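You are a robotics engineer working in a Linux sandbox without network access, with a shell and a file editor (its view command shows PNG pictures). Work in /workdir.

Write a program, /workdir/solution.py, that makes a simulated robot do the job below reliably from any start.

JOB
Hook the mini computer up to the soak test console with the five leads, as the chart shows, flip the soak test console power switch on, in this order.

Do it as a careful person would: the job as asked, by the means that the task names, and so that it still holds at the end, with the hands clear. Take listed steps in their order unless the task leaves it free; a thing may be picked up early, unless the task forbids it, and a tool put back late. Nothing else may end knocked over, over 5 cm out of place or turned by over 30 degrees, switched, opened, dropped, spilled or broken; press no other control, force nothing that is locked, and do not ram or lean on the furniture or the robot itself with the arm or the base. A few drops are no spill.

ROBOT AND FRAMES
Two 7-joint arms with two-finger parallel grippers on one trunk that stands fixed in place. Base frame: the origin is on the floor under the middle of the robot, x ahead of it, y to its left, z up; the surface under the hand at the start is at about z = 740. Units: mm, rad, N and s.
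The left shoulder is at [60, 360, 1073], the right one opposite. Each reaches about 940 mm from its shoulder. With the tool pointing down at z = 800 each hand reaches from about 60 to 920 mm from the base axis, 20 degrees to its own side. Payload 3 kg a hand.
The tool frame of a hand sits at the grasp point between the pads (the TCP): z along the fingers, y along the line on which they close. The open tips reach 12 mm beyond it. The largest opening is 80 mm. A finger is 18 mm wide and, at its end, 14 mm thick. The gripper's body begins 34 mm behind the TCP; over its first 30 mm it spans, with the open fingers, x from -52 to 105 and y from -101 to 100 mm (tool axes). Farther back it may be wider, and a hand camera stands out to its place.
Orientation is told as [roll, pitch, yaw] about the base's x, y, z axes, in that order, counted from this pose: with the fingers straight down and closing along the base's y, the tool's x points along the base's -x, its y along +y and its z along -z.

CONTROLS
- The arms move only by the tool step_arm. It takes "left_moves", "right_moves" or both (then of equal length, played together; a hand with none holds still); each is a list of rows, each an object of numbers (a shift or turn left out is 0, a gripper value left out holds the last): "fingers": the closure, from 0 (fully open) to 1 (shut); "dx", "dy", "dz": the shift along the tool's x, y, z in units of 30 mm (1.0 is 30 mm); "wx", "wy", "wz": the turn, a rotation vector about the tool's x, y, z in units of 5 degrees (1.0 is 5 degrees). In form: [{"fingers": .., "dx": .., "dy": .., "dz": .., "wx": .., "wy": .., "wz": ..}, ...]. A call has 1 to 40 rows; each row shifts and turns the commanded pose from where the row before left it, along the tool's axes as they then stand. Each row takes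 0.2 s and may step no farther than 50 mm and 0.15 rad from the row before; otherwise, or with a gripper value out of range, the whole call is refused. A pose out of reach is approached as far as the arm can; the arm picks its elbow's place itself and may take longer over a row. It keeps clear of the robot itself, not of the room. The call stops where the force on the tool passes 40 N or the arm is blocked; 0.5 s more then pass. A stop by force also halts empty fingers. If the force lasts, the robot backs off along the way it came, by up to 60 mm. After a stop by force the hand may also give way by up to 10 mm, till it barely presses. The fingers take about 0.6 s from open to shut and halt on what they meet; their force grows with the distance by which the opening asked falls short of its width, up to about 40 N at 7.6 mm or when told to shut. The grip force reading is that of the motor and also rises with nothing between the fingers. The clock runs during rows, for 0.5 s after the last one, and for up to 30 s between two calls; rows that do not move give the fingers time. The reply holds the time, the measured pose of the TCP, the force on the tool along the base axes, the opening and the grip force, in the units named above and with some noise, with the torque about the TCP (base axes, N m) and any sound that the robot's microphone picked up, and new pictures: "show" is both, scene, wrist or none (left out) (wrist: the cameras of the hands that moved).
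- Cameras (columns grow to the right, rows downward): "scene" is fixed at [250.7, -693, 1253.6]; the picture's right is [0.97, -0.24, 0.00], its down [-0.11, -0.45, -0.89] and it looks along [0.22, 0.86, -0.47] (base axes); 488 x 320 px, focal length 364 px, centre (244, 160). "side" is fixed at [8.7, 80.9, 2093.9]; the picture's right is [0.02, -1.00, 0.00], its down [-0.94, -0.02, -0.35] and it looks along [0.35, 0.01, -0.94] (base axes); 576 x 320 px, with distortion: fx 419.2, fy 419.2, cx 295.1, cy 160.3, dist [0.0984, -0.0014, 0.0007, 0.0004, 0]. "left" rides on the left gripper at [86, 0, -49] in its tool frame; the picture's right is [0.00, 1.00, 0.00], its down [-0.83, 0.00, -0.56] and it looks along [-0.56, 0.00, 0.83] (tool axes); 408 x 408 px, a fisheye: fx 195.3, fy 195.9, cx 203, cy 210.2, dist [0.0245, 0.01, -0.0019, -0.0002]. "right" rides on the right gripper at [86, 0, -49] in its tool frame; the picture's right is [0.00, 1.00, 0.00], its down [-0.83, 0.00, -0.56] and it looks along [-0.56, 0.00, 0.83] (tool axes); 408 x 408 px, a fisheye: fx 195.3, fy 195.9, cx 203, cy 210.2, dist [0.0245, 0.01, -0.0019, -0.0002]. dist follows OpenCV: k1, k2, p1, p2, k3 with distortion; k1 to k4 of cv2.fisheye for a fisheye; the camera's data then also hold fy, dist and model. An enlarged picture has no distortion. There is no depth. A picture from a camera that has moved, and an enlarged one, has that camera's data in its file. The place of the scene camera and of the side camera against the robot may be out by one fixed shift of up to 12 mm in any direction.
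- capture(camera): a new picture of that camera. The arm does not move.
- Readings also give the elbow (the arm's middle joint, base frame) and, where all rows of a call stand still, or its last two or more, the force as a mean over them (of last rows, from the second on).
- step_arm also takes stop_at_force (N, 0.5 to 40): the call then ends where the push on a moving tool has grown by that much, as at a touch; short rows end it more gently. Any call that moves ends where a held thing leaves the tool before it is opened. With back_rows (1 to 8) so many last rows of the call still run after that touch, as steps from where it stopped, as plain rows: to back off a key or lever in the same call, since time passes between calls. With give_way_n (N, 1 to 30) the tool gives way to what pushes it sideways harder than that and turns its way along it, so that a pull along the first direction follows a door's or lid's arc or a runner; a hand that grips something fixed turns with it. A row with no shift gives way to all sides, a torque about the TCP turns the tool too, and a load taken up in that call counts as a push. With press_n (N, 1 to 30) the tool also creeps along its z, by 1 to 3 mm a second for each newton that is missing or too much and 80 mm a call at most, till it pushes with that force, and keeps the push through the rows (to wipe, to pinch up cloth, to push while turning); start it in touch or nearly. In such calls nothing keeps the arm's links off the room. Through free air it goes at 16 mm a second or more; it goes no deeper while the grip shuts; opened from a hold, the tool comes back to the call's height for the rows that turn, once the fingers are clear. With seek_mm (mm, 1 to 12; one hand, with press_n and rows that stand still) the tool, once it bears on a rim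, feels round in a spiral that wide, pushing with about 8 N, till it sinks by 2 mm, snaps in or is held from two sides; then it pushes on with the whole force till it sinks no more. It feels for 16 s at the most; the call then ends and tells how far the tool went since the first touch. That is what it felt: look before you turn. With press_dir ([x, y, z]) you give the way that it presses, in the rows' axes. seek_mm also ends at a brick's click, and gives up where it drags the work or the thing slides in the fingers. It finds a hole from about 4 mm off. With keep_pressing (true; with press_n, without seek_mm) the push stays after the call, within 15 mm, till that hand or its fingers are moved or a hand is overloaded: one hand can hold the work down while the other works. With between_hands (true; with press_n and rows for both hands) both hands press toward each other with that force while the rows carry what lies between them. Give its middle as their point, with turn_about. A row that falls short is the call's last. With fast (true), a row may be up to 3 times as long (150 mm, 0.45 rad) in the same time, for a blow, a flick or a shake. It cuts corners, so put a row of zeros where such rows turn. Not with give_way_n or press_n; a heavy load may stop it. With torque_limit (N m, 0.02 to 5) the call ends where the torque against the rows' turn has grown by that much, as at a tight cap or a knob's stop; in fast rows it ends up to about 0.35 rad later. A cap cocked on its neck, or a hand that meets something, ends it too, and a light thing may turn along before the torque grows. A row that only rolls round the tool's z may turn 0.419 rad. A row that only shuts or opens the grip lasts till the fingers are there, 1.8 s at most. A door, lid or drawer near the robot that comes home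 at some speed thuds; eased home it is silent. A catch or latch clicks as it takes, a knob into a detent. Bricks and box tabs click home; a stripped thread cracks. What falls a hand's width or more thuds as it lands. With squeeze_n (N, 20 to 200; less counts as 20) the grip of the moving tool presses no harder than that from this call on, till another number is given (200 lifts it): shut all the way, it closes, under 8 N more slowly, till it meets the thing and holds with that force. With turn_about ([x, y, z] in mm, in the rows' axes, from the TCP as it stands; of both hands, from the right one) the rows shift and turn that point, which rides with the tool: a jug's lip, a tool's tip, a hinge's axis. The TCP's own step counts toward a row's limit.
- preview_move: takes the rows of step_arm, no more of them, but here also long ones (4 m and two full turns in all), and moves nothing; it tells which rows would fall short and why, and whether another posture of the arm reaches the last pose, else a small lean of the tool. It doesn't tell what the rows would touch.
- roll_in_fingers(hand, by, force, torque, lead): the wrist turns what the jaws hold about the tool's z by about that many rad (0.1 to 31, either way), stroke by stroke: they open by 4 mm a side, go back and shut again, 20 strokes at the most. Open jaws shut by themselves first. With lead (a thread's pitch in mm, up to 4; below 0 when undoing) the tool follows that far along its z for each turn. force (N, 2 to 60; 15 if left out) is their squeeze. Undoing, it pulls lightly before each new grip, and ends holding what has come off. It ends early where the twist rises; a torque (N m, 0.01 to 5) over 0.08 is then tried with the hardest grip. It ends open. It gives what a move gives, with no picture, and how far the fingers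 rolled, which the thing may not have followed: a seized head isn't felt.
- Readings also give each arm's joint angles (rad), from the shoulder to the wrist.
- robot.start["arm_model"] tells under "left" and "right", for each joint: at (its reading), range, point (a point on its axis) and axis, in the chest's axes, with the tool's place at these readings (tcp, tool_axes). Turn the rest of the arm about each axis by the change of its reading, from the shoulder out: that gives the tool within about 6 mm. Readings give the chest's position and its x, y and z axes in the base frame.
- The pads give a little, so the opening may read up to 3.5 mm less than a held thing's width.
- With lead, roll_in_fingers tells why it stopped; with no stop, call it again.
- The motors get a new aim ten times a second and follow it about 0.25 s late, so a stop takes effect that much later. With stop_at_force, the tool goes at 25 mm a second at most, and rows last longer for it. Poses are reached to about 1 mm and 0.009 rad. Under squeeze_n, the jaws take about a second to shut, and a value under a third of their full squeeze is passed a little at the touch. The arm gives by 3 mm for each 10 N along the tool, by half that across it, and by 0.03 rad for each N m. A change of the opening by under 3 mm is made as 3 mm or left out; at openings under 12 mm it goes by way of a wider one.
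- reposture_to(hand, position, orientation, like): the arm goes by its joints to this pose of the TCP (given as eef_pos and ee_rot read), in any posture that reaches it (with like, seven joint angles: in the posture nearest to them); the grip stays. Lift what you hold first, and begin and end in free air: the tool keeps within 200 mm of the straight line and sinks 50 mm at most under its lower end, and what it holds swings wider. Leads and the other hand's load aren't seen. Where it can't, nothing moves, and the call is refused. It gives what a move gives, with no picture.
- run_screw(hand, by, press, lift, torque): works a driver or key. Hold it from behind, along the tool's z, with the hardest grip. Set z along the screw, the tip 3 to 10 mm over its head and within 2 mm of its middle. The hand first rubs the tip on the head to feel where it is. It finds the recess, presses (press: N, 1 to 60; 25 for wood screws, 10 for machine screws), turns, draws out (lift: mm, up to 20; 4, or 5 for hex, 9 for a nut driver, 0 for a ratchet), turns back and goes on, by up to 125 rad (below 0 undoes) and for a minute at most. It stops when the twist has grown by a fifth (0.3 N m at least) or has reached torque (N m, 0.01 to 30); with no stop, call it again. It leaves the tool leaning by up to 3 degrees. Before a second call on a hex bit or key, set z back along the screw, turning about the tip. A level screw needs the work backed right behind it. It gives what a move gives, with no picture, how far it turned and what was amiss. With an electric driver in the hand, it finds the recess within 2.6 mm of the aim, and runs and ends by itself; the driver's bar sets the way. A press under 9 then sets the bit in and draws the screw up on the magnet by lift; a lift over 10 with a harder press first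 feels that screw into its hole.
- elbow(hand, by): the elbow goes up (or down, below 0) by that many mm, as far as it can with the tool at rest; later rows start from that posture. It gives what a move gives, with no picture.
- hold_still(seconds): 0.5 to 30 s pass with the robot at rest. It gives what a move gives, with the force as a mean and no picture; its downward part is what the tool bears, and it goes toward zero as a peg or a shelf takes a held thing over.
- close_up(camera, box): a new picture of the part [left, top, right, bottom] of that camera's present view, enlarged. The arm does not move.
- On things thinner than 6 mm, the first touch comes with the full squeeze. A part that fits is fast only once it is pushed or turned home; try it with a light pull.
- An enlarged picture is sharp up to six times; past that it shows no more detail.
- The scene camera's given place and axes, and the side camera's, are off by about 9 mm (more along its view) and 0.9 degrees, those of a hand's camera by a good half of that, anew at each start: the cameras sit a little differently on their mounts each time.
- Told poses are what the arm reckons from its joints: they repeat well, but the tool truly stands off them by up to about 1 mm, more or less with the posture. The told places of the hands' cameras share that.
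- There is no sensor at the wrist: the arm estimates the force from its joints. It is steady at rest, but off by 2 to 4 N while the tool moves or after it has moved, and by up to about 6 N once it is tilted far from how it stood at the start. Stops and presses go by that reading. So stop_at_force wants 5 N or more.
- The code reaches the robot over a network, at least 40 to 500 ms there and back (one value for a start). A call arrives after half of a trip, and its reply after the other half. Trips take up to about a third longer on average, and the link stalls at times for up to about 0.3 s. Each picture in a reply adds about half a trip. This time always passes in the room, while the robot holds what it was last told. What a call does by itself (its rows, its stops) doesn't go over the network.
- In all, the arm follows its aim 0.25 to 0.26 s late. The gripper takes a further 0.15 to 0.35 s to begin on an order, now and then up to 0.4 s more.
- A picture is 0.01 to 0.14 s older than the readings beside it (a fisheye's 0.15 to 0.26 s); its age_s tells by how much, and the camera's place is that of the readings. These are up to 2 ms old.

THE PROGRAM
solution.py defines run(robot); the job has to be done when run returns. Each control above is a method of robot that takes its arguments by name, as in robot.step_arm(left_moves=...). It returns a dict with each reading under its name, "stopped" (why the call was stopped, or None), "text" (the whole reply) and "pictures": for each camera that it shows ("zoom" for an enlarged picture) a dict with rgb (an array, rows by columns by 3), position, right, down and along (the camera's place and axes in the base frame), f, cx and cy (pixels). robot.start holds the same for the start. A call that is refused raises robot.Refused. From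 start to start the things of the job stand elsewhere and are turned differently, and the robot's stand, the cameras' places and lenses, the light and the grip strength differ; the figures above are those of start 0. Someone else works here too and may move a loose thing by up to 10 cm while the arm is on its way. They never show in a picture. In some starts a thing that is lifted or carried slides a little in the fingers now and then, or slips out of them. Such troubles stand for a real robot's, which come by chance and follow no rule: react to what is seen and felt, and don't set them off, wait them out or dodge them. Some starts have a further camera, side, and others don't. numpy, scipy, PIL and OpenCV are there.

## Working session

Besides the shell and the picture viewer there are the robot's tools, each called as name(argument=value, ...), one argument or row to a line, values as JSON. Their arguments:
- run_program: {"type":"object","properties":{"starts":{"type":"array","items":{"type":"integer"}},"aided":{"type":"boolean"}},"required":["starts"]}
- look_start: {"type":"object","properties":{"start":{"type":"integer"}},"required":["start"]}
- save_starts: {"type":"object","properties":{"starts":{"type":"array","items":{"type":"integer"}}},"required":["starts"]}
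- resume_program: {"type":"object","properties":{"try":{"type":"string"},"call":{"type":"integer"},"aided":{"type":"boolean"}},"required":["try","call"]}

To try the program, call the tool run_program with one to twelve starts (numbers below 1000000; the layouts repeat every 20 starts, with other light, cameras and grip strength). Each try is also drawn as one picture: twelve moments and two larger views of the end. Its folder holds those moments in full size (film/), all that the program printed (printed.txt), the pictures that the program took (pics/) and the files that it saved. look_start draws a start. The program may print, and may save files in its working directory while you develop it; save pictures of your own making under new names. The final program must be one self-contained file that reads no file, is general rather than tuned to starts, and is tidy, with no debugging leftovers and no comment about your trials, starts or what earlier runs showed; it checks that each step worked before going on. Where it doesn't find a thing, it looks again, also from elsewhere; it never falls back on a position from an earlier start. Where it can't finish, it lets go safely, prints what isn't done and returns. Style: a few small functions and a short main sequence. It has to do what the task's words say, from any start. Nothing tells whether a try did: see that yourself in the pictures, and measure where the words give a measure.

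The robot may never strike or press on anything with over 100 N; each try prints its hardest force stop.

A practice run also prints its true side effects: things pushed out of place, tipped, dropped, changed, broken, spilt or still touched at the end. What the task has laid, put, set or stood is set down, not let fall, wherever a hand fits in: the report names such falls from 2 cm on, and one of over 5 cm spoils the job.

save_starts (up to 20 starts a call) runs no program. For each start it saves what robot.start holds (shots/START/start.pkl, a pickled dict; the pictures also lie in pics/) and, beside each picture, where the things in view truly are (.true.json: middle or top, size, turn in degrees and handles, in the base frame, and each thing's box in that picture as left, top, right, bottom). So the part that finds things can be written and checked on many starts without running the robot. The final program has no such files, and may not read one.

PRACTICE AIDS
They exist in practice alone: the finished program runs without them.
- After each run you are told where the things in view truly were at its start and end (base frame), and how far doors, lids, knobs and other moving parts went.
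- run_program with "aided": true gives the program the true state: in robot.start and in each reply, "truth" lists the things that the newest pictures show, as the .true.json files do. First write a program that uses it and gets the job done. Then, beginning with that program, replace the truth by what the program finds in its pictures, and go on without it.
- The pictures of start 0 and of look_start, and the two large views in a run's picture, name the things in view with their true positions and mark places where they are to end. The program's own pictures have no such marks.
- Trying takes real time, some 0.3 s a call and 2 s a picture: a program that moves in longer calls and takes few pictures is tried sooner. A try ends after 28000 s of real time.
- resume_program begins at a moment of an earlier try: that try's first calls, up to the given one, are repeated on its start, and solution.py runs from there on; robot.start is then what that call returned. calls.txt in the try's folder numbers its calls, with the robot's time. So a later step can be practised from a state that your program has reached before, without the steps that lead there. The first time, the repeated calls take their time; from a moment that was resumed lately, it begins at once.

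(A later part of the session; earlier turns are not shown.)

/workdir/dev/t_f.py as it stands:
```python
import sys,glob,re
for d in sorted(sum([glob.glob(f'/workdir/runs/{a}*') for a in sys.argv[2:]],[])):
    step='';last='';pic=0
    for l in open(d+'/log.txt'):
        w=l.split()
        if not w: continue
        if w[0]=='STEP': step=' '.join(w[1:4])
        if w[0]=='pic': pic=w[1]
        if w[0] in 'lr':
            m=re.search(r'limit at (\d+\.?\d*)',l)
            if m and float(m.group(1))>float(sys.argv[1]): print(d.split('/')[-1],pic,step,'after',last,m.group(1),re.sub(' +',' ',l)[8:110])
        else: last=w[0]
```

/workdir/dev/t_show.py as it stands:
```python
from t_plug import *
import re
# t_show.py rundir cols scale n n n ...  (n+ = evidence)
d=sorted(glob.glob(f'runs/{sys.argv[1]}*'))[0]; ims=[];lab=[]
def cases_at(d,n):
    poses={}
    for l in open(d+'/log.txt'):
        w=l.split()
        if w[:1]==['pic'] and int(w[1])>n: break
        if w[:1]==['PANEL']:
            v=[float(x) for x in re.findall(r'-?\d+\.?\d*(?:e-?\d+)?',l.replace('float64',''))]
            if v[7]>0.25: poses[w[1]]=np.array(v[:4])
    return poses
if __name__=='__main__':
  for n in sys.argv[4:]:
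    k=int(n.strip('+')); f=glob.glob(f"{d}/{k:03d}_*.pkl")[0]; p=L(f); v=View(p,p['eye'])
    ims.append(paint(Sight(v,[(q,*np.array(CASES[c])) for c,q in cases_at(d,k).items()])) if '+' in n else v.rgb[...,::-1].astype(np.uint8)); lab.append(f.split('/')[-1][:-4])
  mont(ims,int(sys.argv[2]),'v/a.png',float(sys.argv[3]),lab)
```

run_program(
  starts=[121,124,133,122,127,138,125,130,132,135,137,139],
  aided=true,
)

```text
start 121: the program ran to its end; ended at 1147 s after 658 calls; force stops 4, the hardest at 43 N; side effects: none; picture: runs/046_start121/film.png
truly, at the start (base frame, mm): red power lead middle [384.0, 24.0, 742.0]; red power plug middle [430.0, 257.0, 746.0], turned -11.0 degrees; red power plug middle [338.0, -210.0, 746.0], turned 169.0 degrees; black video lead middle [477.0, 165.0, 742.0]; black video plug middle [488.0, 403.0, 745.0], turned -2.0 degrees; black video plug middle [467.0, -74.0, 745.0], turned 178.0 degrees; blue usb lead middle [329.0, 202.0, 742.0]; blue usb plug middle [345.0, 439.0, 745.0], turned -4.0 degrees; blue usb plug middle [314.0, -35.0, 745.0], turned 176.0 degrees; yellow network lead middle [442.0, 87.0, 742.0]; yellow network plug middle [438.0, 325.0, 746.0], turned 1.0 degrees; yellow network plug middle [447.0, -152.0, 746.0], turned -179.0 degrees; green sound lead middle [373.0, 170.0, 742.0]; green sound plug middle [386.0, 409.0, 745.0], turned -3.0 degrees; green sound plug middle [354.0, -68.0, 745.0], turned 173.0 degrees; soak test console power switch middle [566.0, -127.0, 839.0], turned to -0.0 degrees (shut 0.0, open 26.0)
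truly, at the end (base frame, mm): red power lead middle [436.0, 201.0, 762.0]; red power plug middle [533.0, 361.0, 781.0], turned -89.0 degrees; red power plug middle [534.0, 44.0, 782.0], turned -90.0 degrees; black video lead middle [424.0, 205.0, 756.0]; black video plug middle [532.0, 327.0, 781.0], turned -88.0 degrees; black video plug middle [532.0, 80.0, 782.0], turned -90.0 degrees; blue usb lead middle [436.0, 95.0, 767.0]; blue usb plug middle [533.0, 257.0, 782.0], turned -90.0 degrees; blue usb plug middle [533.0, -59.0, 782.0], turned -91.0 degrees; yellow network lead middle [425.0, 100.0, 757.0]; yellow network plug middle [536.0, 224.0, 782.0], turned -90.0 degrees; yellow network plug middle [536.0, -24.0, 782.0], turned -90.0 degrees; green sound lead middle [427.0, 43.0, 761.0]; green sound plug middle [536.0, 165.0, 782.0], turned -90.0 degrees; green sound plug middle [537.0, -93.0, 782.0], turned -90.0 degrees; soak test console power switch middle [585.0, -125.0, 839.0], turned to 26.0 degrees (shut 0.0, open 26.0)
truly, parts that move: soak test console power switch turns from 0 (shut) to 26 (open) degrees: -0 at the start, -0 to 26 on the way, 26 at the end

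start 124: the program ran to its end; ended at 1329 s after 799 calls; force stops 5, the hardest at 44 N; side effects: none; picture: runs/046_start124/film.png
truly, at the start (base frame, mm): red power lead middle [570.0, 122.0, 742.0]; red power plug middle [566.0, 357.0, 746.0], turned 2.0 degrees; red power plug middle [579.0, -114.0, 746.0], turned -173.0 degrees; black video lead middle [606.0, 219.0, 742.0]; black video plug middle [596.0, 453.0, 745.0], turned -1.0 degrees; black video plug middle [615.0, -16.0, 745.0], turned -179.0 degrees; blue usb lead middle [432.0, 105.0, 742.0]; blue usb plug middle [413.0, 342.0, 745.0], turned 4.0 degrees; blue usb plug middle [450.0, -131.0, 745.0], turned -176.0 degrees; yellow network lead middle [548.0, 184.0, 742.0]; yellow network plug middle [551.0, 423.0, 746.0], turned 0.0 degrees; yellow network plug middle [549.0, -55.0, 746.0], turned 180.0 degrees; green sound lead middle [462.0, 223.0, 742.0]; green sound plug middle [464.0, 462.0, 745.0], turned 0.0 degrees; green sound plug middle [461.0, -15.0, 745.0], turned 180.0 degrees; soak test console power switch middle [662.0, -68.0, 839.0], turned to -0.0 degrees (shut 0.0, open 26.0)
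truly, at the end (base frame, mm): red power lead middle [544.0, 259.0, 758.0]; red power plug middle [634.0, 426.0, 782.0], turned -89.0 degrees; red power plug middle [634.0, 97.0, 782.0], turned -90.0 degrees; black video lead middle [523.0, 263.0, 759.0]; black video plug middle [632.0, 392.0, 782.0], turned -90.0 degrees; black video plug middle [632.0, 132.0, 782.0], turned -90.0 degrees; blue usb lead middle [541.0, 155.0, 767.0]; blue usb plug middle [633.0, 322.0, 782.0], turned -89.0 degrees; blue usb plug middle [633.0, -6.0, 782.0], turned -91.0 degrees; yellow network lead middle [530.0, 163.0, 758.0]; yellow network plug middle [636.0, 289.0, 782.0], turned -89.0 degrees; yellow network plug middle [636.0, 29.0, 782.0], turned -90.0 degrees; green sound lead middle [530.0, 101.0, 760.0]; green sound plug middle [637.0, 230.0, 782.0], turned -90.0 degrees; green sound plug middle [637.0, -40.0, 782.0], turned -90.0 degrees; soak test console power switch middle [685.0, -72.0, 839.0], turned to 26.0 degrees (shut 0.0, open 26.0)
truly, parts that move: soak test console power switch turns from 0 (shut) to 26 (open) degrees: -0 at the start, -0 to 26 on the way, 26 at the end

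start 133: the program ran to its end; ended at 1282 s after 699 calls; force stops 3, the hardest at 45 N; side effects: none; picture: runs/046_start133/film.png
truly, at the start (base frame, mm): red power lead middle [395.0, -48.0, 743.0]; red power plug middle [361.0, 185.0, 746.0], turned 9.0 degrees; red power plug middle [444.0, -279.0, 746.0], turned -166.0 degrees; black video lead middle [412.0, 53.0, 742.0]; black video plug middle [396.0, 289.0, 745.0], turned 4.0 degrees; black video plug middle [468.0, -174.0, 745.0], turned -154.0 degrees; blue usb lead middle [296.0, 43.0, 742.0]; blue usb plug middle [257.0, 269.0, 745.0], turned 5.0 degrees; blue usb plug middle [323.0, -184.0, 745.0], turned 170.0 degrees; yellow network lead middle [390.0, -70.0, 743.0]; yellow network plug middle [389.0, 168.0, 747.0], turned 0.0 degrees; yellow network plug middle [397.0, -310.0, 746.0], turned 180.0 degrees; green sound lead middle [292.0, -51.0, 743.0]; green sound plug middle [311.0, 186.0, 745.0], turned -6.0 degrees; green sound plug middle [272.0, -287.0, 745.0], turned 175.0 degrees; soak test console power switch middle [520.0, -231.0, 839.0], turned to -0.0 degrees (shut 0.0, open 26.0)
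truly, at the end (base frame, mm): red power lead middle [392.0, 100.0, 765.0]; red power plug middle [484.0, 268.0, 782.0], turned -89.0 degrees; red power plug middle [484.0, -63.0, 782.0], turned -91.0 degrees; black video lead middle [374.0, 98.0, 756.0]; black video plug middle [482.0, 234.0, 782.0], turned -90.0 degrees; black video plug middle [482.0, -27.0, 781.0], turned -89.0 degrees; blue usb lead middle [392.0, -4.0, 765.0]; blue usb plug middle [483.0, 164.0, 782.0], turned -90.0 degrees; blue usb plug middle [483.0, -166.0, 782.0], turned -90.0 degrees; yellow network lead middle [377.0, -4.0, 757.0]; yellow network plug middle [486.0, 131.0, 782.0], turned -89.0 degrees; yellow network plug middle [486.0, -131.0, 782.0], turned -91.0 degrees; green sound lead middle [379.0, -64.0, 759.0]; green sound plug middle [487.0, 72.0, 782.0], turned -90.0 degrees; green sound plug middle [487.0, -200.0, 782.0], turned -90.0 degrees; soak test console power switch middle [535.0, -232.0, 839.0], turned to 26.0 degrees (shut 0.0, open 26.0)
truly, parts that move: soak test console power switch turns from 0 (shut) to 26 (open) degrees: -0 at the start, -0 to 26 on the way, 26 at the end

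start 122: the program ran to its end; ended at 1447 s after 785 calls; force stops 4, the hardest at 43 N; side effects: none; picture: runs/046_start122/film.png
truly, at the start (base frame, mm): red power lead middle [371.0, 54.0, 742.0]; red power plug middle [368.0, 291.0, 746.0], turned 1.0 degrees; red power plug middle [374.0, -184.0, 746.0], turned -179.0 degrees; black video lead middle [434.0, 51.0, 743.0]; black video plug middle [431.0, 288.0, 745.0], turned 0.0 degrees; black video plug middle [461.0, -184.0, 746.0], turned -167.0 degrees; blue usb lead middle [282.0, 12.0, 743.0]; blue usb plug middle [296.0, 248.0, 749.0], turned -5.0 degrees; blue usb plug middle [280.0, -226.0, 745.0], turned 180.0 degrees; yellow network lead middle [424.0, -37.0, 744.0]; yellow network plug middle [404.0, 198.0, 747.0], turned 4.0 degrees; yellow network plug middle [442.0, -272.0, 746.0], turned -175.0 degrees; green sound lead middle [301.0, 146.0, 742.0]; green sound plug middle [297.0, 384.0, 745.0], turned 0.0 degrees; green sound plug middle [302.0, -91.0, 745.0], turned -180.0 degrees; soak test console power switch middle [520.0, -177.0, 839.0], turned to -0.0 degrees (shut 0.0, open 26.0)
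truly, at the end (base frame, mm): red power lead middle [386.0, 147.0, 760.0]; red power plug middle [484.0, 304.0, 782.0], turned -89.0 degrees; red power plug middle [484.0, -5.0, 782.0], turned -90.0 degrees; black video lead middle [369.0, 146.0, 758.0]; black video plug middle [482.0, 271.0, 782.0], turned -90.0 degrees; black video plug middle [482.0, 31.0, 782.0], turned -90.0 degrees; blue usb lead middle [386.0, 43.0, 764.0]; blue usb plug middle [483.0, 201.0, 782.0], turned -90.0 degrees; blue usb plug middle [483.0, -108.0, 782.0], turned -90.0 degrees; yellow network lead middle [374.0, 40.0, 756.0]; yellow network plug middle [486.0, 167.0, 782.0], turned -90.0 degrees; yellow network plug middle [486.0, -73.0, 782.0], turned -90.0 degrees; green sound lead middle [388.0, 15.0, 765.0]; green sound plug middle [487.0, 109.0, 782.0], turned -90.0 degrees; green sound plug middle [487.0, -141.0, 782.0], turned -91.0 degrees; soak test console power switch middle [535.0, -174.0, 839.0], turned to 26.0 degrees (shut 0.0, open 26.0)
truly, parts that move: soak test console power switch turns from 0 (shut) to 26 (open) degrees: -0 at the start, -0 to 26 on the way, 26 at the end

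start 127: the program ran to its end; ended at 1209 s after 773 calls; force stops 6, the hardest at 56 N; side effects: none; picture: runs/046_start127/film.png
truly, at the start (base frame, mm): red power lead middle [382.0, 173.0, 743.0]; red power plug middle [395.0, 409.0, 746.0], turned -7.0 degrees; red power plug middle [368.0, -62.0, 746.0], turned 178.0 degrees; black video lead middle [429.0, 169.0, 743.0]; black video plug middle [440.0, 404.0, 745.0], turned -3.0 degrees; black video plug middle [416.0, -66.0, 745.0], turned 177.0 degrees; blue usb lead middle [270.0, 135.0, 742.0]; blue usb plug middle [282.0, 372.0, 745.0], turned -3.0 degrees; blue usb plug middle [258.0, -103.0, 745.0], turned 177.0 degrees; yellow network lead middle [448.0, 75.0, 743.0]; yellow network plug middle [455.0, 307.0, 746.0], turned -13.0 degrees; yellow network plug middle [483.0, -158.0, 747.0], turned -172.0 degrees; green sound lead middle [393.0, 268.0, 743.0]; green sound plug middle [425.0, 502.0, 745.0], turned -5.0 degrees; green sound plug middle [388.0, 36.0, 746.0], turned -165.0 degrees; soak test console power switch middle [504.0, -59.0, 839.0], turned to -0.0 degrees (shut 0.0, open 26.0)
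truly, at the end (base frame, mm): red power lead middle [394.0, 242.0, 756.0]; red power plug middle [484.0, 417.0, 782.0], turned -89.0 degrees; red power plug middle [483.0, 107.0, 782.0], turned -89.0 degrees; black video lead middle [372.0, 266.0, 758.0]; black video plug middle [482.0, 384.0, 782.0], turned -90.0 degrees; black video plug middle [482.0, 143.0, 781.0], turned -90.0 degrees; blue usb lead middle [385.0, 157.0, 764.0]; blue usb plug middle [483.0, 314.0, 782.0], turned -90.0 degrees; blue usb plug middle [483.0, 4.0, 782.0], turned -90.0 degrees; yellow network lead middle [394.0, 146.0, 757.0]; yellow network plug middle [486.0, 281.0, 782.0], turned -90.0 degrees; yellow network plug middle [486.0, 39.0, 782.0], turned -89.0 degrees; green sound lead middle [390.0, 126.0, 759.0]; green sound plug middle [487.0, 222.0, 782.0], turned -90.0 degrees; green sound plug middle [487.0, -29.0, 782.0], turned -91.0 degrees; soak test console power switch middle [535.0, -62.0, 839.0], turned to 26.0 degrees (shut 0.0, open 26.0)
truly, parts that move: soak test console power switch turns from 0 (shut) to 26 (open) degrees: -0 at the start, -0 to 26 on the way, 26 at the end

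start 138: the program ran to its end; ended at 1289 s after 779 calls; force stops 2, the hardest at 43 N; side effects: none; picture: runs/046_start138/film.png
truly, at the start (base frame, mm): red power lead middle [407.0, 61.0, 743.0]; red power plug middle [351.0, 287.0, 753.0], turned 26.0 degrees; red power plug middle [423.0, -176.0, 746.0], turned -177.0 degrees; black video lead middle [489.0, 155.0, 742.0]; black video plug middle [496.0, 393.0, 745.0], turned -2.0 degrees; black video plug middle [481.0, -84.0, 745.0], turned 177.0 degrees; blue usb lead middle [332.0, 83.0, 742.0]; blue usb plug middle [345.0, 320.0, 745.0], turned -3.0 degrees; blue usb plug middle [320.0, -154.0, 745.0], turned 177.0 degrees; yellow network lead middle [461.0, 63.0, 742.0]; yellow network plug middle [465.0, 301.0, 746.0], turned -2.0 degrees; yellow network plug middle [460.0, -176.0, 746.0], turned 179.0 degrees; green sound lead middle [391.0, 215.0, 742.0]; green sound plug middle [432.0, 450.0, 745.0], turned -10.0 degrees; green sound plug middle [350.0, -21.0, 745.0], turned 170.0 degrees; soak test console power switch middle [573.0, -120.0, 839.0], turned to -0.0 degrees (shut 0.0, open 26.0)
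truly, at the end (base frame, mm): red power lead middle [436.0, 216.0, 764.0]; red power plug middle [534.0, 371.0, 782.0], turned -89.0 degrees; red power plug middle [534.0, 56.0, 782.0], turned -90.0 degrees; black video lead middle [427.0, 206.0, 758.0]; black video plug middle [532.0, 337.0, 781.0], turned -90.0 degrees; black video plug middle [532.0, 91.0, 782.0], turned -89.0 degrees; blue usb lead middle [436.0, 106.0, 765.0]; blue usb plug middle [533.0, 266.0, 782.0], turned -88.0 degrees; blue usb plug middle [533.0, -48.0, 782.0], turned -90.0 degrees; yellow network lead middle [425.0, 104.0, 757.0]; yellow network plug middle [536.0, 234.0, 782.0], turned -90.0 degrees; yellow network plug middle [536.0, -13.0, 782.0], turned -90.0 degrees; green sound lead middle [429.0, 57.0, 761.0]; green sound plug middle [537.0, 175.0, 782.0], turned -90.0 degrees; green sound plug middle [537.0, -82.0, 782.0], turned -90.0 degrees; soak test console power switch middle [585.0, -114.0, 839.0], turned to 26.0 degrees (shut 0.0, open 26.0)
truly, parts that move: soak test console power switch turns from 0 (shut) to 26 (open) degrees: -0 at the start, -0 to 26 on the way, 26 at the end

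start 125: the program ran to its end; ended at 1065 s after 715 calls; force stops 4, the hardest at 42 N; side effects: none; picture: runs/046_start125/film.png
truly, at the start (base frame, mm): red power lead middle [482.0, 64.0, 742.0]; red power plug middle [487.0, 301.0, 746.0], turned -1.0 degrees; red power plug middle [477.0, -174.0, 746.0], turned 179.0 degrees; black video lead middle [516.0, 127.0, 744.0]; black video plug middle [538.0, 363.0, 745.0], turned -1.0 degrees; black video plug middle [449.0, -100.0, 746.0], turned 150.0 degrees; blue usb lead middle [368.0, 88.0, 742.0]; blue usb plug middle [369.0, 325.0, 745.0], turned 0.0 degrees; blue usb plug middle [367.0, -150.0, 745.0], turned 180.0 degrees; yellow network lead middle [506.0, -7.0, 744.0]; yellow network plug middle [519.0, 220.0, 746.0], turned -22.0 degrees; yellow network plug middle [542.0, -238.0, 746.0], turned -178.0 degrees; green sound lead middle [411.0, 86.0, 742.0]; green sound plug middle [412.0, 325.0, 745.0], turned 0.0 degrees; green sound plug middle [409.0, -153.0, 745.0], turned 180.0 degrees; soak test console power switch middle [620.0, -162.0, 839.0], turned to -0.0 degrees (shut 0.0, open 26.0)
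truly, at the end (base frame, mm): red power lead middle [494.0, 159.0, 756.0]; red power plug middle [584.0, 334.0, 782.0], turned -89.0 degrees; red power plug middle [584.0, 3.0, 781.0], turned -91.0 degrees; black video lead middle [475.0, 172.0, 757.0]; black video plug middle [582.0, 300.0, 782.0], turned -90.0 degrees; black video plug middle [582.0, 38.0, 781.0], turned -90.0 degrees; blue usb lead middle [492.0, 60.0, 765.0]; blue usb plug middle [583.0, 231.0, 782.0], turned -90.0 degrees; blue usb plug middle [583.0, -101.0, 782.0], turned -90.0 degrees; yellow network lead middle [494.0, 42.0, 758.0]; yellow network plug middle [586.0, 197.0, 782.0], turned -90.0 degrees; yellow network plug middle [586.0, -66.0, 782.0], turned -90.0 degrees; green sound lead middle [480.0, 4.0, 759.0]; green sound plug middle [587.0, 138.0, 782.0], turned -90.0 degrees; green sound plug middle [587.0, -135.0, 782.0], turned -90.0 degrees; soak test console power switch middle [635.0, -167.0, 839.0], turned to 26.0 degrees (shut 0.0, open 26.0)
truly, parts that move: soak test console power switch turns from 0 (shut) to 26 (open) degrees: -0 at the start, -0 to 26 on the way, 26 at the end

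start 130: the program ran to its end; ended at 1946 s after 1290 calls; force stops 4, the hardest at 43 N; side effects: none; picture: runs/046_start130/film.png
truly, at the start (base frame, mm): red power lead middle [358.0, 123.0, 745.0]; red power plug middle [349.0, 358.0, 746.0], turned 1.0 degrees; red power plug middle [393.0, -110.0, 747.0], turned -163.0 degrees; black video lead middle [437.0, 174.0, 742.0]; black video plug middle [438.0, 413.0, 745.0], turned 0.0 degrees; black video plug middle [436.0, -64.0, 745.0], turned 180.0 degrees; blue usb lead middle [288.0, 33.0, 742.0]; blue usb plug middle [272.0, 270.0, 745.0], turned 4.0 degrees; blue usb plug middle [303.0, -204.0, 745.0], turned -176.0 degrees; yellow network lead middle [377.0, 25.0, 743.0]; yellow network plug middle [390.0, 259.0, 746.0], turned 1.0 degrees; yellow network plug middle [366.0, -212.0, 746.0], turned 179.0 degrees; green sound lead middle [350.0, 181.0, 743.0]; green sound plug middle [398.0, 411.0, 745.0], turned -8.0 degrees; green sound plug middle [315.0, -49.0, 745.0], turned -179.0 degrees; soak test console power switch middle [505.0, -116.0, 839.0], turned to -0.0 degrees (shut 0.0, open 26.0)
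truly, at the end (base frame, mm): red power lead middle [400.0, 190.0, 766.0]; red power plug middle [484.0, 377.0, 782.0], turned -89.0 degrees; red power plug middle [484.0, 44.0, 782.0], turned -90.0 degrees; black video lead middle [374.0, 203.0, 756.0]; black video plug middle [481.0, 341.0, 781.0], turned -85.0 degrees; black video plug middle [482.0, 80.0, 782.0], turned -90.0 degrees; blue usb lead middle [391.0, 106.0, 763.0]; blue usb plug middle [483.0, 272.0, 782.0], turned -88.0 degrees; blue usb plug middle [483.0, -58.0, 782.0], turned -91.0 degrees; yellow network lead middle [380.0, 102.0, 755.0]; yellow network plug middle [486.0, 240.0, 782.0], turned -90.0 degrees; yellow network plug middle [486.0, -24.0, 782.0], turned -90.0 degrees; green sound lead middle [393.0, 67.0, 764.0]; green sound plug middle [487.0, 181.0, 782.0], turned -90.0 degrees; green sound plug middle [487.0, -93.0, 782.0], turned -91.0 degrees; soak test console power switch middle [535.0, -125.0, 839.0], turned to 26.0 degrees (shut 0.0, open 26.0)
truly, parts that move: soak test console power switch turns from 0 (shut) to 26 (open) degrees: -0 at the start, -0 to 26 on the way, 26 at the end

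start 132: the program ran to its end; ended at 1164 s after 697 calls; force stops 2, the hardest at 45 N; side effects: none; picture: runs/046_start132/film.png
truly, at the start (base frame, mm): red power lead middle [304.0, 106.0, 742.0]; red power plug middle [357.0, 335.0, 746.0], turned -14.0 degrees; red power plug middle [261.0, -127.0, 746.0], turned 169.0 degrees; black video lead middle [380.0, 166.0, 744.0]; black video plug middle [420.0, 399.0, 745.0], turned -10.0 degrees; black video plug middle [323.0, -64.0, 748.0], turned 162.0 degrees; blue usb lead middle [291.0, 217.0, 744.0]; blue usb plug middle [333.0, 446.0, 745.0], turned -14.0 degrees; blue usb plug middle [306.0, -10.0, 746.0], turned -157.0 degrees; yellow network lead middle [414.0, 69.0, 743.0]; yellow network plug middle [395.0, 306.0, 747.0], turned 7.0 degrees; yellow network plug middle [431.0, -169.0, 746.0], turned -176.0 degrees; green sound lead middle [312.0, 93.0, 744.0]; green sound plug middle [288.0, 326.0, 746.0], turned -6.0 degrees; green sound plug middle [350.0, -139.0, 745.0], turned -175.0 degrees; soak test console power switch middle [527.0, -70.0, 839.0], turned to -0.0 degrees (shut 0.0, open 26.0)
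truly, at the end (base frame, mm): red power lead middle [395.0, 258.0, 767.0]; red power plug middle [484.0, 438.0, 782.0], turned -88.0 degrees; red power plug middle [484.0, 99.0, 782.0], turned -92.0 degrees; black video lead middle [376.0, 265.0, 756.0]; black video plug middle [482.0, 405.0, 782.0], turned -90.0 degrees; black video plug middle [482.0, 135.0, 781.0], turned -90.0 degrees; blue usb lead middle [397.0, 168.0, 765.0]; blue usb plug middle [483.0, 335.0, 782.0], turned -89.0 degrees; blue usb plug middle [483.0, -4.0, 782.0], turned -90.0 degrees; yellow network lead middle [382.0, 159.0, 756.0]; yellow network plug middle [486.0, 302.0, 782.0], turned -89.0 degrees; yellow network plug middle [486.0, 31.0, 782.0], turned -90.0 degrees; green sound lead middle [383.0, 86.0, 760.0]; green sound plug middle [487.0, 243.0, 782.0], turned -90.0 degrees; green sound plug middle [487.0, -38.0, 782.0], turned -90.0 degrees; soak test console power switch middle [535.0, -70.0, 839.0], turned to 26.0 degrees (shut 0.0, open 26.0)
truly, parts that move: soak test console power switch turns from 0 (shut) to 26 (open) degrees: -0 at the start, -0 to 26 on the way, 26 at the end

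start 135: the program ran to its end; ended at 1097 s after 660 calls; force stops 3, the hardest at 43 N; side effects: none; picture: runs/046_start135/film.png
truly, at the start (base frame, mm): red power lead middle [461.0, 124.0, 743.0]; red power plug middle [449.0, 359.0, 746.0], turned -5.0 degrees; red power plug middle [460.0, -110.0, 746.0], turned 171.0 degrees; black video lead middle [510.0, 143.0, 742.0]; black video plug middle [497.0, 379.0, 745.0], turned 2.0 degrees; black video plug middle [527.0, -93.0, 745.0], turned -175.0 degrees; blue usb lead middle [373.0, 125.0, 742.0]; blue usb plug middle [391.0, 362.0, 745.0], turned -4.0 degrees; blue usb plug middle [355.0, -112.0, 745.0], turned 176.0 degrees; yellow network lead middle [472.0, 60.0, 745.0]; yellow network plug middle [492.0, 291.0, 749.0], turned 4.0 degrees; yellow network plug middle [419.0, -167.0, 746.0], turned 167.0 degrees; green sound lead middle [513.0, 235.0, 743.0]; green sound plug middle [458.0, 466.0, 745.0], turned 11.0 degrees; green sound plug middle [562.0, 4.0, 745.0], turned -171.0 degrees; soak test console power switch middle [632.0, -125.0, 839.0], turned to -0.0 degrees (shut 0.0, open 26.0)
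truly, at the end (base frame, mm): red power lead middle [491.0, 195.0, 756.0]; red power plug middle [584.0, 363.0, 782.0], turned -89.0 degrees; red power plug middle [583.0, 44.0, 781.0], turned -90.0 degrees; black video lead middle [472.0, 205.0, 757.0]; black video plug middle [582.0, 329.0, 782.0], turned -90.0 degrees; black video plug middle [582.0, 80.0, 781.0], turned -90.0 degrees; blue usb lead middle [488.0, 103.0, 760.0]; blue usb plug middle [583.0, 259.0, 782.0], turned -90.0 degrees; blue usb plug middle [583.0, -59.0, 782.0], turned -91.0 degrees; yellow network lead middle [491.0, 97.0, 758.0]; yellow network plug middle [586.0, 226.0, 782.0], turned -91.0 degrees; yellow network plug middle [586.0, -24.0, 782.0], turned -89.0 degrees; green sound lead middle [511.0, 70.0, 760.0]; green sound plug middle [587.0, 167.0, 782.0], turned -90.0 degrees; green sound plug middle [587.0, -93.0, 782.0], turned 90.0 degrees; soak test console power switch middle [635.0, -125.0, 839.0], turned to 26.0 degrees (shut 0.0, open 26.0)
truly, parts that move: soak test console power switch turns from 0 (shut) to 26 (open) degrees: -0 at the start, -0 to 26 on the way, 26 at the end

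start 137: the program ran to its end; ended at 1390 s after 900 calls; force stops 7, the hardest at 44 N; side effects: none; picture: runs/046_start137/film.png
truly, at the start (base frame, mm): red power lead middle [399.0, -15.0, 744.0]; red power plug middle [332.0, 210.0, 746.0], turned 7.0 degrees; red power plug middle [439.0, -242.0, 746.0], turned 174.0 degrees; black video lead middle [401.0, 22.0, 743.0]; black video plug middle [436.0, 255.0, 745.0], turned -9.0 degrees; black video plug middle [369.0, -212.0, 745.0], turned 174.0 degrees; blue usb lead middle [270.0, -4.0, 742.0]; blue usb plug middle [280.0, 233.0, 745.0], turned -2.0 degrees; blue usb plug middle [260.0, -241.0, 745.0], turned 178.0 degrees; yellow network lead middle [369.0, -46.0, 743.0]; yellow network plug middle [405.0, 187.0, 747.0], turned -7.0 degrees; yellow network plug middle [338.0, -281.0, 746.0], turned 171.0 degrees; green sound lead middle [357.0, 187.0, 742.0]; green sound plug middle [388.0, 424.0, 745.0], turned -7.0 degrees; green sound plug middle [328.0, -51.0, 745.0], turned 173.0 degrees; soak test console power switch middle [525.0, -167.0, 839.0], turned to -0.0 degrees (shut 0.0, open 26.0)
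truly, at the end (base frame, mm): red power lead middle [386.0, 163.0, 765.0]; red power plug middle [484.0, 317.0, 782.0], turned 91.0 degrees; red power plug middle [484.0, 7.0, 782.0], turned 90.0 degrees; black video lead middle [372.0, 153.0, 756.0]; black video plug middle [482.0, 283.0, 782.0], turned -88.0 degrees; black video plug middle [482.0, 43.0, 782.0], turned -90.0 degrees; blue usb lead middle [386.0, 56.0, 763.0]; blue usb plug middle [483.0, 213.0, 782.0], turned -89.0 degrees; blue usb plug middle [483.0, -96.0, 782.0], turned -90.0 degrees; yellow network lead middle [377.0, 57.0, 758.0]; yellow network plug middle [486.0, 180.0, 782.0], turned -90.0 degrees; yellow network plug middle [486.0, -61.0, 782.0], turned -90.0 degrees; green sound lead middle [382.0, 16.0, 760.0]; green sound plug middle [487.0, 121.0, 782.0], turned -90.0 degrees; green sound plug middle [487.0, -130.0, 782.0], turned -90.0 degrees; soak test console power switch middle [535.0, -162.0, 839.0], turned to 26.0 degrees (shut 0.0, open 26.0)
truly, parts that move: soak test console power switch turns from 0 (shut) to 26 (open) degrees: -0 at the start, -0 to 26 on the way, 26 at the end

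start 139: the program ran to its end; ended at 1287 s after 819 calls; force stops 7, the hardest at 94 N; side effects: none; picture: runs/046_start139/film.png
truly, at the start (base frame, mm): red power lead middle [481.0, -64.0, 743.0]; red power plug middle [454.0, 170.0, 746.0], turned 3.0 degrees; red power plug middle [506.0, -298.0, 746.0], turned -175.0 degrees; black video lead middle [536.0, 124.0, 742.0]; black video plug middle [553.0, 361.0, 745.0], turned -4.0 degrees; black video plug middle [519.0, -114.0, 745.0], turned 175.0 degrees; blue usb lead middle [367.0, 73.0, 742.0]; blue usb plug middle [358.0, 311.0, 745.0], turned 2.0 degrees; blue usb plug middle [377.0, -164.0, 745.0], turned -178.0 degrees; yellow network lead middle [500.0, 35.0, 743.0]; yellow network plug middle [492.0, 274.0, 746.0], turned 0.0 degrees; yellow network plug middle [521.0, -201.0, 747.0], turned -168.0 degrees; green sound lead middle [410.0, -10.0, 742.0]; green sound plug middle [409.0, 229.0, 745.0], turned 0.0 degrees; green sound plug middle [411.0, -249.0, 745.0], turned -180.0 degrees; soak test console power switch middle [613.0, -153.0, 839.0], turned to -0.0 degrees (shut 0.0, open 26.0)
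truly, at the end (base frame, mm): red power lead middle [492.0, 162.0, 760.0]; red power plug middle [584.0, 336.0, 782.0], turned -89.0 degrees; red power plug middle [584.0, 11.0, 782.0], turned -91.0 degrees; black video lead middle [476.0, 172.0, 754.0]; black video plug middle [582.0, 302.0, 781.0], turned -88.0 degrees; black video plug middle [582.0, 46.0, 781.0], turned -90.0 degrees; blue usb lead middle [489.0, 67.0, 765.0]; blue usb plug middle [583.0, 232.0, 782.0], turned -90.0 degrees; blue usb plug middle [583.0, -92.0, 781.0], turned -91.0 degrees; yellow network lead middle [485.0, 88.0, 760.0]; yellow network plug middle [586.0, 200.0, 782.0], turned -91.0 degrees; yellow network plug middle [586.0, -58.0, 782.0], turned -91.0 degrees; green sound lead middle [478.0, 7.0, 759.0]; green sound plug middle [587.0, 140.0, 782.0], turned -90.0 degrees; green sound plug middle [587.0, -127.0, 782.0], turned -90.0 degrees; soak test console power switch middle [635.0, -159.0, 839.0], turned to 26.0 degrees (shut 0.0, open 26.0)
truly, parts that move: soak test console power switch turns from 0 (shut) to 26 (open) degrees: -0 at the start, -0 to 26 on the way, 26 at the end
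```

```bash
cd /workdir; python dev/t_f.py 46 046 | cut -c1-200; python dev/sm.py 046 | cut -c1-420
```

```text
046_start127 5  after SQUARE 56 134.5 [465. 413.3 808.9] [0. 0. 1.54] F [-11.5 -2.2 4.6] w 38.8 q [ 1.16 0.55 -1.1 2.59 1.09 0.56 0.65
046_start139 43 stage red computer after hover 94 539.9 [446.1 254.6 761.5] [-0.01 0. 1.65] F [2.3 2.1 2. ] w 2.4 q [ 0.61 0.38 -0.22 2.65 0.58 0.14 1.4
046_start121 Mbla Pgre Mred Mbla Pyel Sblu Pblu Pbla Mbla Pbla Sred ! Pred |Myel Mbla Pbla Sred Pred Syel Pyel Mgre Sblu Pblu Sgre Pgre sw sw END 1146.9 
     6:panel [33.13, 12.29, 0.0, 0.49971914]
     40:the fingers did not shut on the red plug alone
046_start122 Myel Mbla Sgre Pgre Syel Pyel Sblu Pblu Mred Pbla Mbla Pbla Sred Pred |Myel Mbla Mgre Pbla Sred Pred ! Sred Pred Syel Pyel Sblu Pblu Sgre Pgre sw sw END 1446.8 
     53:seen green [4.23, 106.32, -0.01, 0.57] [-0.61, -28.65]
     56:seen green [4.75, 106.56, -0.01, 0.57] [-1.02, -28.89]
     70:the right arm was stopped: stopped (right hand): the held thing left the tool; the commanded pose is n
046_start124 Myel Mbla Rred Sgre Pgre Pyel Myel Pyel Myel Pyel Mred Sblu Pblu Pbla Sred Pred ! Sred Pred |Myel Mred Rbla Sbla Pbla ~ Sred Pred Syel Pyel Mgre ! Mgre Sblu Pblu Sgre Pgre sw sw END 1328.5 
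     52:the left arm was stopped: stopped (left hand): the held thing left the tool; the commanded pose is now
     75:hover black [ 5.99 -0.57 0. ] 0.13 0.62 truly [-4.96 -0.28 3.5 -0.02]
     76:socket [4.13 1.3 0. ] 0.54212576 in hand [-6.3 -0.38 4. -0. ]
     93:the left arm was stopped: stopped (left hand): the held thing left the tool; the commanded pose is now
046_start125 Myel Mbla Sgre Mbla Pgre Syel Pyel Sblu Pblu Mred Pbla Mbla Pbla Sred Pred |Ryel Sbla Pbla Mbla Pbla Sred Pred Syel Pyel Sblu Pblu Sgre Pgre sw sw END 1064.9 
     29:socket [11.12 0.74 0. ] 0.40726006 in hand [ 0.65 -0.27 0. 0.01]
     81:socket [2.23 0.55 0. ] 0.46507525 in hand [-0.29 -0.3 0. 0.01]
     95:socket [15.14 0.29 0. ] 0.80043614 in hand [-5.05 -0.4 0. -0.01]
046_start127 Mred Mbla Ryel Pgre Mgre Pgre Syel Pyel Sblu Pblu Pbla Pred |Mbla Ryel Sbla Pbla Pred Myel Mgre Pyel Mgre Sblu Pblu Pgre sw sw END 1208.6 
     62:hover red [5.91 0.77 0. ] -0.02 0.87 truly [-4.2 -0.64 0. 0. ]
     63:socket [2.7 0.03 0. ] 0.73977095 in hand [-4.29 -0.26 0. -0.01]
     87:socket [-0.58 0. 0. ] 0.754966 in hand [-4.88 -0.07 0. -0.01]
046_start130 Mgre Mbla Pgre ! Pgre Syel Pyel Sblu Pblu Pbla Mbla Pbla Sred Pred ! Sred Pred |Mgre Rbla Sbla ! Pbla ! Sbla ! Mbla ! Mbla ! Mred Pbla Sred Myel Pred Mred Pred Mred Pred Mred Pred Mred Pred Mred Pred Mred Pred Mred Pred Mred Pred Mred Pred Mred Pred Mred Pred Mred Pred Mred Pred Mred Pred Mred Pred Mred Pred Mred Pred Mred Pred Mred Pred Mred Pred Mred Pred Mred Pred Syel Pyel Mgre Sblu Pblu Sgre Pgre sw
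     9:hover green [1.27 1.37 0. ] 0.04 0.8 truly [-4.05 -0.82 -0.5 -0.01]
     15:the left arm was stopped: stopped (left hand): the held thing left the tool; the commanded pose is now
     18:hover green [0.9 0.21 0. ] -0.03 0.75 truly [-4.38 -0.81 0.5 -0.01]
     19:socket [ 6.29 -1.35 0. ] 0.7553121 in hand [-4.19 0.04 -1. -0. ]
     46:hover red [3.38 1.04 0. ] 0.0 0.89 truly [-4.18 -0.55 0. 0.02]
     46:the left arm was stopped: stopped (left hand): the held thing left the tool; the commanded pose is now
     62:seen red [-127.77, -144.76, -1.44, 0.78] [-1.07, -7.62]
     63:the hand came down on something
     66:the hand came down on something
     69:the hand came down on something
     72:the hand came down on something
     75:the hand came down on something
046_start132 Myel Mred Rbla Sgre ! Pgre ! Sgre ! Mgre Pgre Pyel Pblu Pbla Sred Pred |Myel Sbla Pbla Sred Pred Syel Pyel Sblu Pblu ~ Sgre Pgre sw sw END 1164.2 
     18:the hand came down on something
     21:the hand came down on something
     24:the hand came down on something
     53:seen black [-159.67, -165.98, -1.62, 0.35] [-0.04, 2.3]
     54:seen black [-148.91, -158.64, -1.05, 0.29] [2.11, -11.03]
     58:seen black [-158.33, -163.57, -1.69, 0.33] [0.11, 3.15]
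     59:seen black [-141.49, -148.5, -0.18, 0.29] [-10.86, -17.66]
     86:socket [ 4.85 -0.78 0. ] 0.75470203 in hand [-3.1 1. 3. 0.01]
046_start133 Mbla Sgre Pgre Syel Pyel ~ Mred Sblu Pblu ~ Pbla Sred Pred |Myel Mred Mblu ! Mblu Rbla Pbla Sred Pred Syel Pyel Sblu Pblu Sgre Pgre sw sw END 1281.6 
     4:panel [-3.53, -3.62, 0.0, 0.42618725]
     6:panel [24.65, 6.41, 0.0, 0.42041764]
     7:panel [-0.02, -0.0, 0.0, 0.41946408]
     10:panel [0.02, -0.3, 0.0, 0.39886174]
     44:socket [ 4.73 -0.84 0. ] 0.65702176 in hand [-5.15 -0.24 0. 0.01]
     54:the fingers were stopped as they shut
046_start135 Myel Mbla Sgre Pgre Syel Pyel Sblu Pblu Pbla Sred Pred |Mbla Rgre Pbla Mgre Sred Mgre Pred Syel Pyel Sblu Pblu Pgre Mgre Pgre sw sw END 1097.3 
     6:panel [28.67, 2.44, 0.0, 0.692999]
     47:seen green [-59.01, -57.39, -1.99, 0.72] [-20.24, 0.35]
     50:seen green [-58.79, -56.9, -1.99, 0.71] [-19.33, 0.07]
     51:hover green [ 3.28 -0.62 0. ] -0.01 0.82 truly [-22.62 0.54 0.5 3.13]
     53:seen green [-131.67, -52.6, -2.33, 0.74] [-20.57, 1.59]
     57:seen green [-131.71, -52.4, -2.32, 0.73] [-20.65, 1.8]
     58:hover green [4.75 0.43 0. ] -0.02 0.84 truly [-25.42 0.78 0.5 -3.12]
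     60:seen green [-199.33, -45.02, -2.47, 0.7] [-22.13, 2.11]
     63:seen green [-208.02, -23.59, -2.69, 0.66] [-22.5, 2.76]
     64:hover green [2.92 1.55 0. ] -0.03 0.85 truly [-25.44 0.53 0.5 3.14]
     66:seen green [-121.01, -193.01, -1.87, 0.77] [-22.19, 1.27]
     70:seen green [-121.55, -192.99, -1.91, 0.77] [-22.37, 0.54]
046_start137 Myel Rbla Pgre Mred Syel Pyel Sblu Pblu Sbla Mred Pbla ~ Obla ! Obla ! Obla Sred Pred |Sbla ! Pbla Mbla ! Myel Mred Sbla ! Pbla Mbla ! Sbla Pbla Mbla Pbla Pred Syel Pyel Mgre Sblu Pblu Sgre Pgre sw sw END 1390.3 
     38:seen red [-175.12, 5.63, 1.7, 0.78] [-30.74, -1.83]
     39:hover red [ 5.73 -2.9 0. ] 0.02 0.93 truly [-36.44 1.68 2. 3.12]
     41:seen red [-139.08, 22.88, 1.52, 0.77] [-30.08, -1.6]
     43:socket [6.53 1.03 0. ] 0.8212557 in hand [-1.84 0.37 3. 0.01]
     45:seen black [-10.04, -30.84, 0.07, 0.29] [8.99, -2.17]
     45:seen red [-149.92, 22.17, 1.47, 0.78] [-30.04, -1.43]
     46:seen black [-10.68, -44.54, 0.13, 0.18] [11.07, 10.85]
     47:seen black [-132.8, -402.67, 1.98, 0.6] [-57.26, 11.21]
     47:the hand came down on something
     49:seen black [-10.61, -29.01, 0.08, 0.33] [9.39, -4.06]
     49:seen red [-149.96, 22.24, 1.47, 0.78] [-29.9, -1.67]
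     50:seen black [-9.98, -43.28, 0.03, 0.27] [9.19, 10.62]
046_start138 Ryel Mbla Mbla Mgre Rbla Pgre Syel Pyel Mred Sblu Pblu Pbla Sred Pred |Myel Mred Rbla Sbla Mred Pbla Mgre Rred Sred Pred Syel Pyel Sblu Pblu Sgre Pgre sw sw END 1289.3 
     39:panel [-2.84, 1.32, 0.0, 0.4431911]
046_start139 Mbla Mred Sgre Pgre Pyel Myel Pyel Sblu Pblu Pbla Mbla Pbla Sred ! Pred ! Sred Pred ! Sred Pred |Mbla Pbla ~ ! Sbla Pbla Sred ! Myel Pred Syel Pyel Sblu Pblu Sgre Pgre sw sw END 1287.3 
     43:the fingers were stopped as they shut
     46:['heard: thud']
     46:the left arm was stopped: stopped (left hand): the held thing left the tool; the commanded pose is now
     52:the left arm was stopped: stopped (left hand): the held thing left the tool; the commanded pose is now
     67:socket [1.35 0.51 0. ] 0.4993604 in hand [ 1.4 -0.43 -3. -0.02]
     67:the black plug did not go into the console
     77:the fingers did not shut on the red plug alone
     83:hover red [5.23 0.72 0. ] -0.03 0.77 truly [-4.28 -0.64 0. 0.04]
     104:hover green [3.77 2.75 0. ] -0.02 0.72 truly [-4.09 -0.57 -0.5 0.03]
```

```bash
cd /workdir; n=$(grep -n "pic 43 " runs/046_start139/log.txt | cut -d: -f1); sed -n "$((n-12)),$((n+50))p" runs/046_start139/log.txt | sed -E 's/ q \[[^]]*\]//; s/ +/ /g' | grep -v "empty\|seated\|offer\|way att" | cut -c1-190
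```

```text
 seen red [-156.05 -47.83 1.67 0.66] [-157.92 -85.74 2.08 0.24] [-134.1 -157.27 1.12 0.19] [-0.48 -1.75 0. -0.01]
 covered red [0.33]
STEP stage red computer 0 524.5
 spot costs [39.38 47.87 52.53 56.31 61.44]
 swing left [444.9 257.4 818. 1.67 0. ] 8
 l repo 527.5 [487.4 255.4 932.1] [0.02 0.17 0.41] F [0.9 1.3 0.6] w 79.7 
 l repo 528.8 [475.8 244.7 886.6] [0.05 0.13 0.82] F [0.6 0.7 1.3] w 79.7 
 l repo 530.2 [461. 246. 847.1] [0.05 0.07 1.25] F [0.5 0.7 0.4] w 79.7 
 l repo 531.5 [445.2 257.9 818. ] [-0.01 -0. 1.67] F [-0.1 0.9 0.9] w 79.7 
 l hold 532.6 [445.3 257.9 818.1] [-0.01 -0. 1.67] F [0. 0.8 1. ] w 79.7 
 pic 43 hover_red
 hover red [-1.06 -0.65 0. ] -0.01 0.64 truly [ 0.6 -1.09 0. 0. ]
 l step 534.4 [445.3 257.9 818.1] [-0.01 -0. 1.67] F [0. 0.8 1. ] w 18.9 
 l step 537.0 [444.6 257.4 770.8] [-0. -0. 1.66] F [0.4 1.8 1.2] w 18.9 
 l step 538.8 [446.1 257. 758.2] [-0.01 -0. 1.66] F [1.7 2.9 6. ] w 18.9 
 l step 539.9 [446.1 254.6 761.5] [-0.01 0. 1.65] F [2.3 2.1 2. ] w 2.4 stopped in row 1 (left hand): the force on the tool passed its limit at 94 N (the readings are from after the 
TROUBLE the fingers were stopped as they shut
 l step 541.0 [446.2 255.8 758.5] [-0. -0. 1.65] F [0.3 2.6 3.8] w 2.4 stopped in row 2 (left hand): the force on the tool changed by as much as was asked; the commanded pose now li 
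 l step 542.7 [445.8 255.8 759. ] [-0. -0. 1.65] F [1.1 1.8 1.4] w 11.5 
 l step 544.5 [445.9 256.6 874.1] [-0. -0. 1.65] F [ 0.2 0.9 -0.2] w 11.4 
 swing left [ 370. 660. 1105. 0.77 0. ] 1
 l repo 546.7 [481.3 341.4 928.2] [0. 0.02 1.41] F [0.4 0.8 0.5] w 11.4 
 l repo 548.1 [485.6 447.1 986.7] [-0.01 0.02 1.18] F [-0.5 -0.2 0.2] w 11.4 
 l repo 549.6 [ 449.1 558.8 1047.2] [-0.01 0.01 0.96] F [-0.3 0.9 -0.8] w 11.4 
 l repo 551.0 [ 369.6 659.5 1104.8] [-0. 0. 0.77] F [ 0.9 0.7 -1.9] w 11.4 
 swing right [494.75 276.58 982. 0. -0.2 ] 8
 r repo 552.7 [ 614.4 -348.1 1115.1] [-0.12 0.01 -0.04] F [ 1.4 -0.1 0.5] w 79.8 
 r repo 554.3 [ 538.8 98.3 1118.6] [ 0. -0.03 0.64] F [-0.1 0.2 -0.3] w 79.8 
 r repo 556.6 [ 545. 194.4 1070.8] [0.1 0.09 0.31] F [ 0.1 -0.8 -1. ] w 79.8 
 r repo 558.1 [494.8 276.2 982.7] [ 0. 0.2 -0. ] F [ 0.6 0.5 -1.1] w 79.8 
 r hold 559.3 [494.8 276. 982.4] [0. 0.2 0. ] F [-0.1 0. -1.4] w 79.8 
 pic 44 panel
 fit z 783.96
PANEL computer [599.42 336.01 782. -0.01] moved [1.12 0.39 0. ] 0.5890818 right
 pic 45 survey
 seen red [-146.02 -32.96 1.47 0.79] [-138.7 -107.5 1.36 0.26] [-155.54 -223.95 2.01 0.26] [-0.21 0.77 0. 0.01]
 covered red [0.19]
STEP plug_in red computer 0 559.3
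 swing right [ 370. -660. 1105. -0.77 0. ] 1
 r repo 562.3 [ 711.9 75.3 1157.6] [ 0.16 -0.21 -0.11] F [ 0.9 -0.5 -0.3] w 79.8 
 r repo 564.6 [ 782.9 -258.6 1335.1] [ 0.24 -0.64 -0.36] F [2.6 0.1 0.9] w 79.8 
 r repo 567.0 [ 630. -548.9 1224.3] [ 0.04 -0.33 -0.54] F [-1.1 1.1 0.2] w 79.8 
 r repo 568.6 [ 370.3 -659.4 1104.8] [ 0. 0. -0.77] F [0.6 0.5 0.4] w 79.8 
 swing left [451.2 283.67 817.11 1.47 0.21] 8
 l repo 569.9 [ 460.1 549.5 1017.8] [0.01 0.04 0.91] F [-0.7 2.1 1.2] w 11.4 
 l repo 571.9 [491. 436.2 935.9] [0.06 0.03 1.08] F [ 0. 0.3 -0.8] w 11.4 
 l repo 573.4 [479.7 343.5 865.8] [ 0.09 -0.06 1.28] F [-0.3 1.7 0.4] w 11.4 
 l repo 574.7 [450.5 284.1 817.3] [ 0. -0.21 1.48] F [-0.4 1.9 -0.2] w 11.4 
 l step 576.9 [451.3 283.6 817.4] [-0. -0.21 1.47] F [-0.1 1.6 -0.5] w 79.7 
```

```bash
cd /workdir; python dev/t_show.py 046_start139 3 1.0 42 43 45 46 48 49 2>&1 | tail -3
```

```text
(no output)
```

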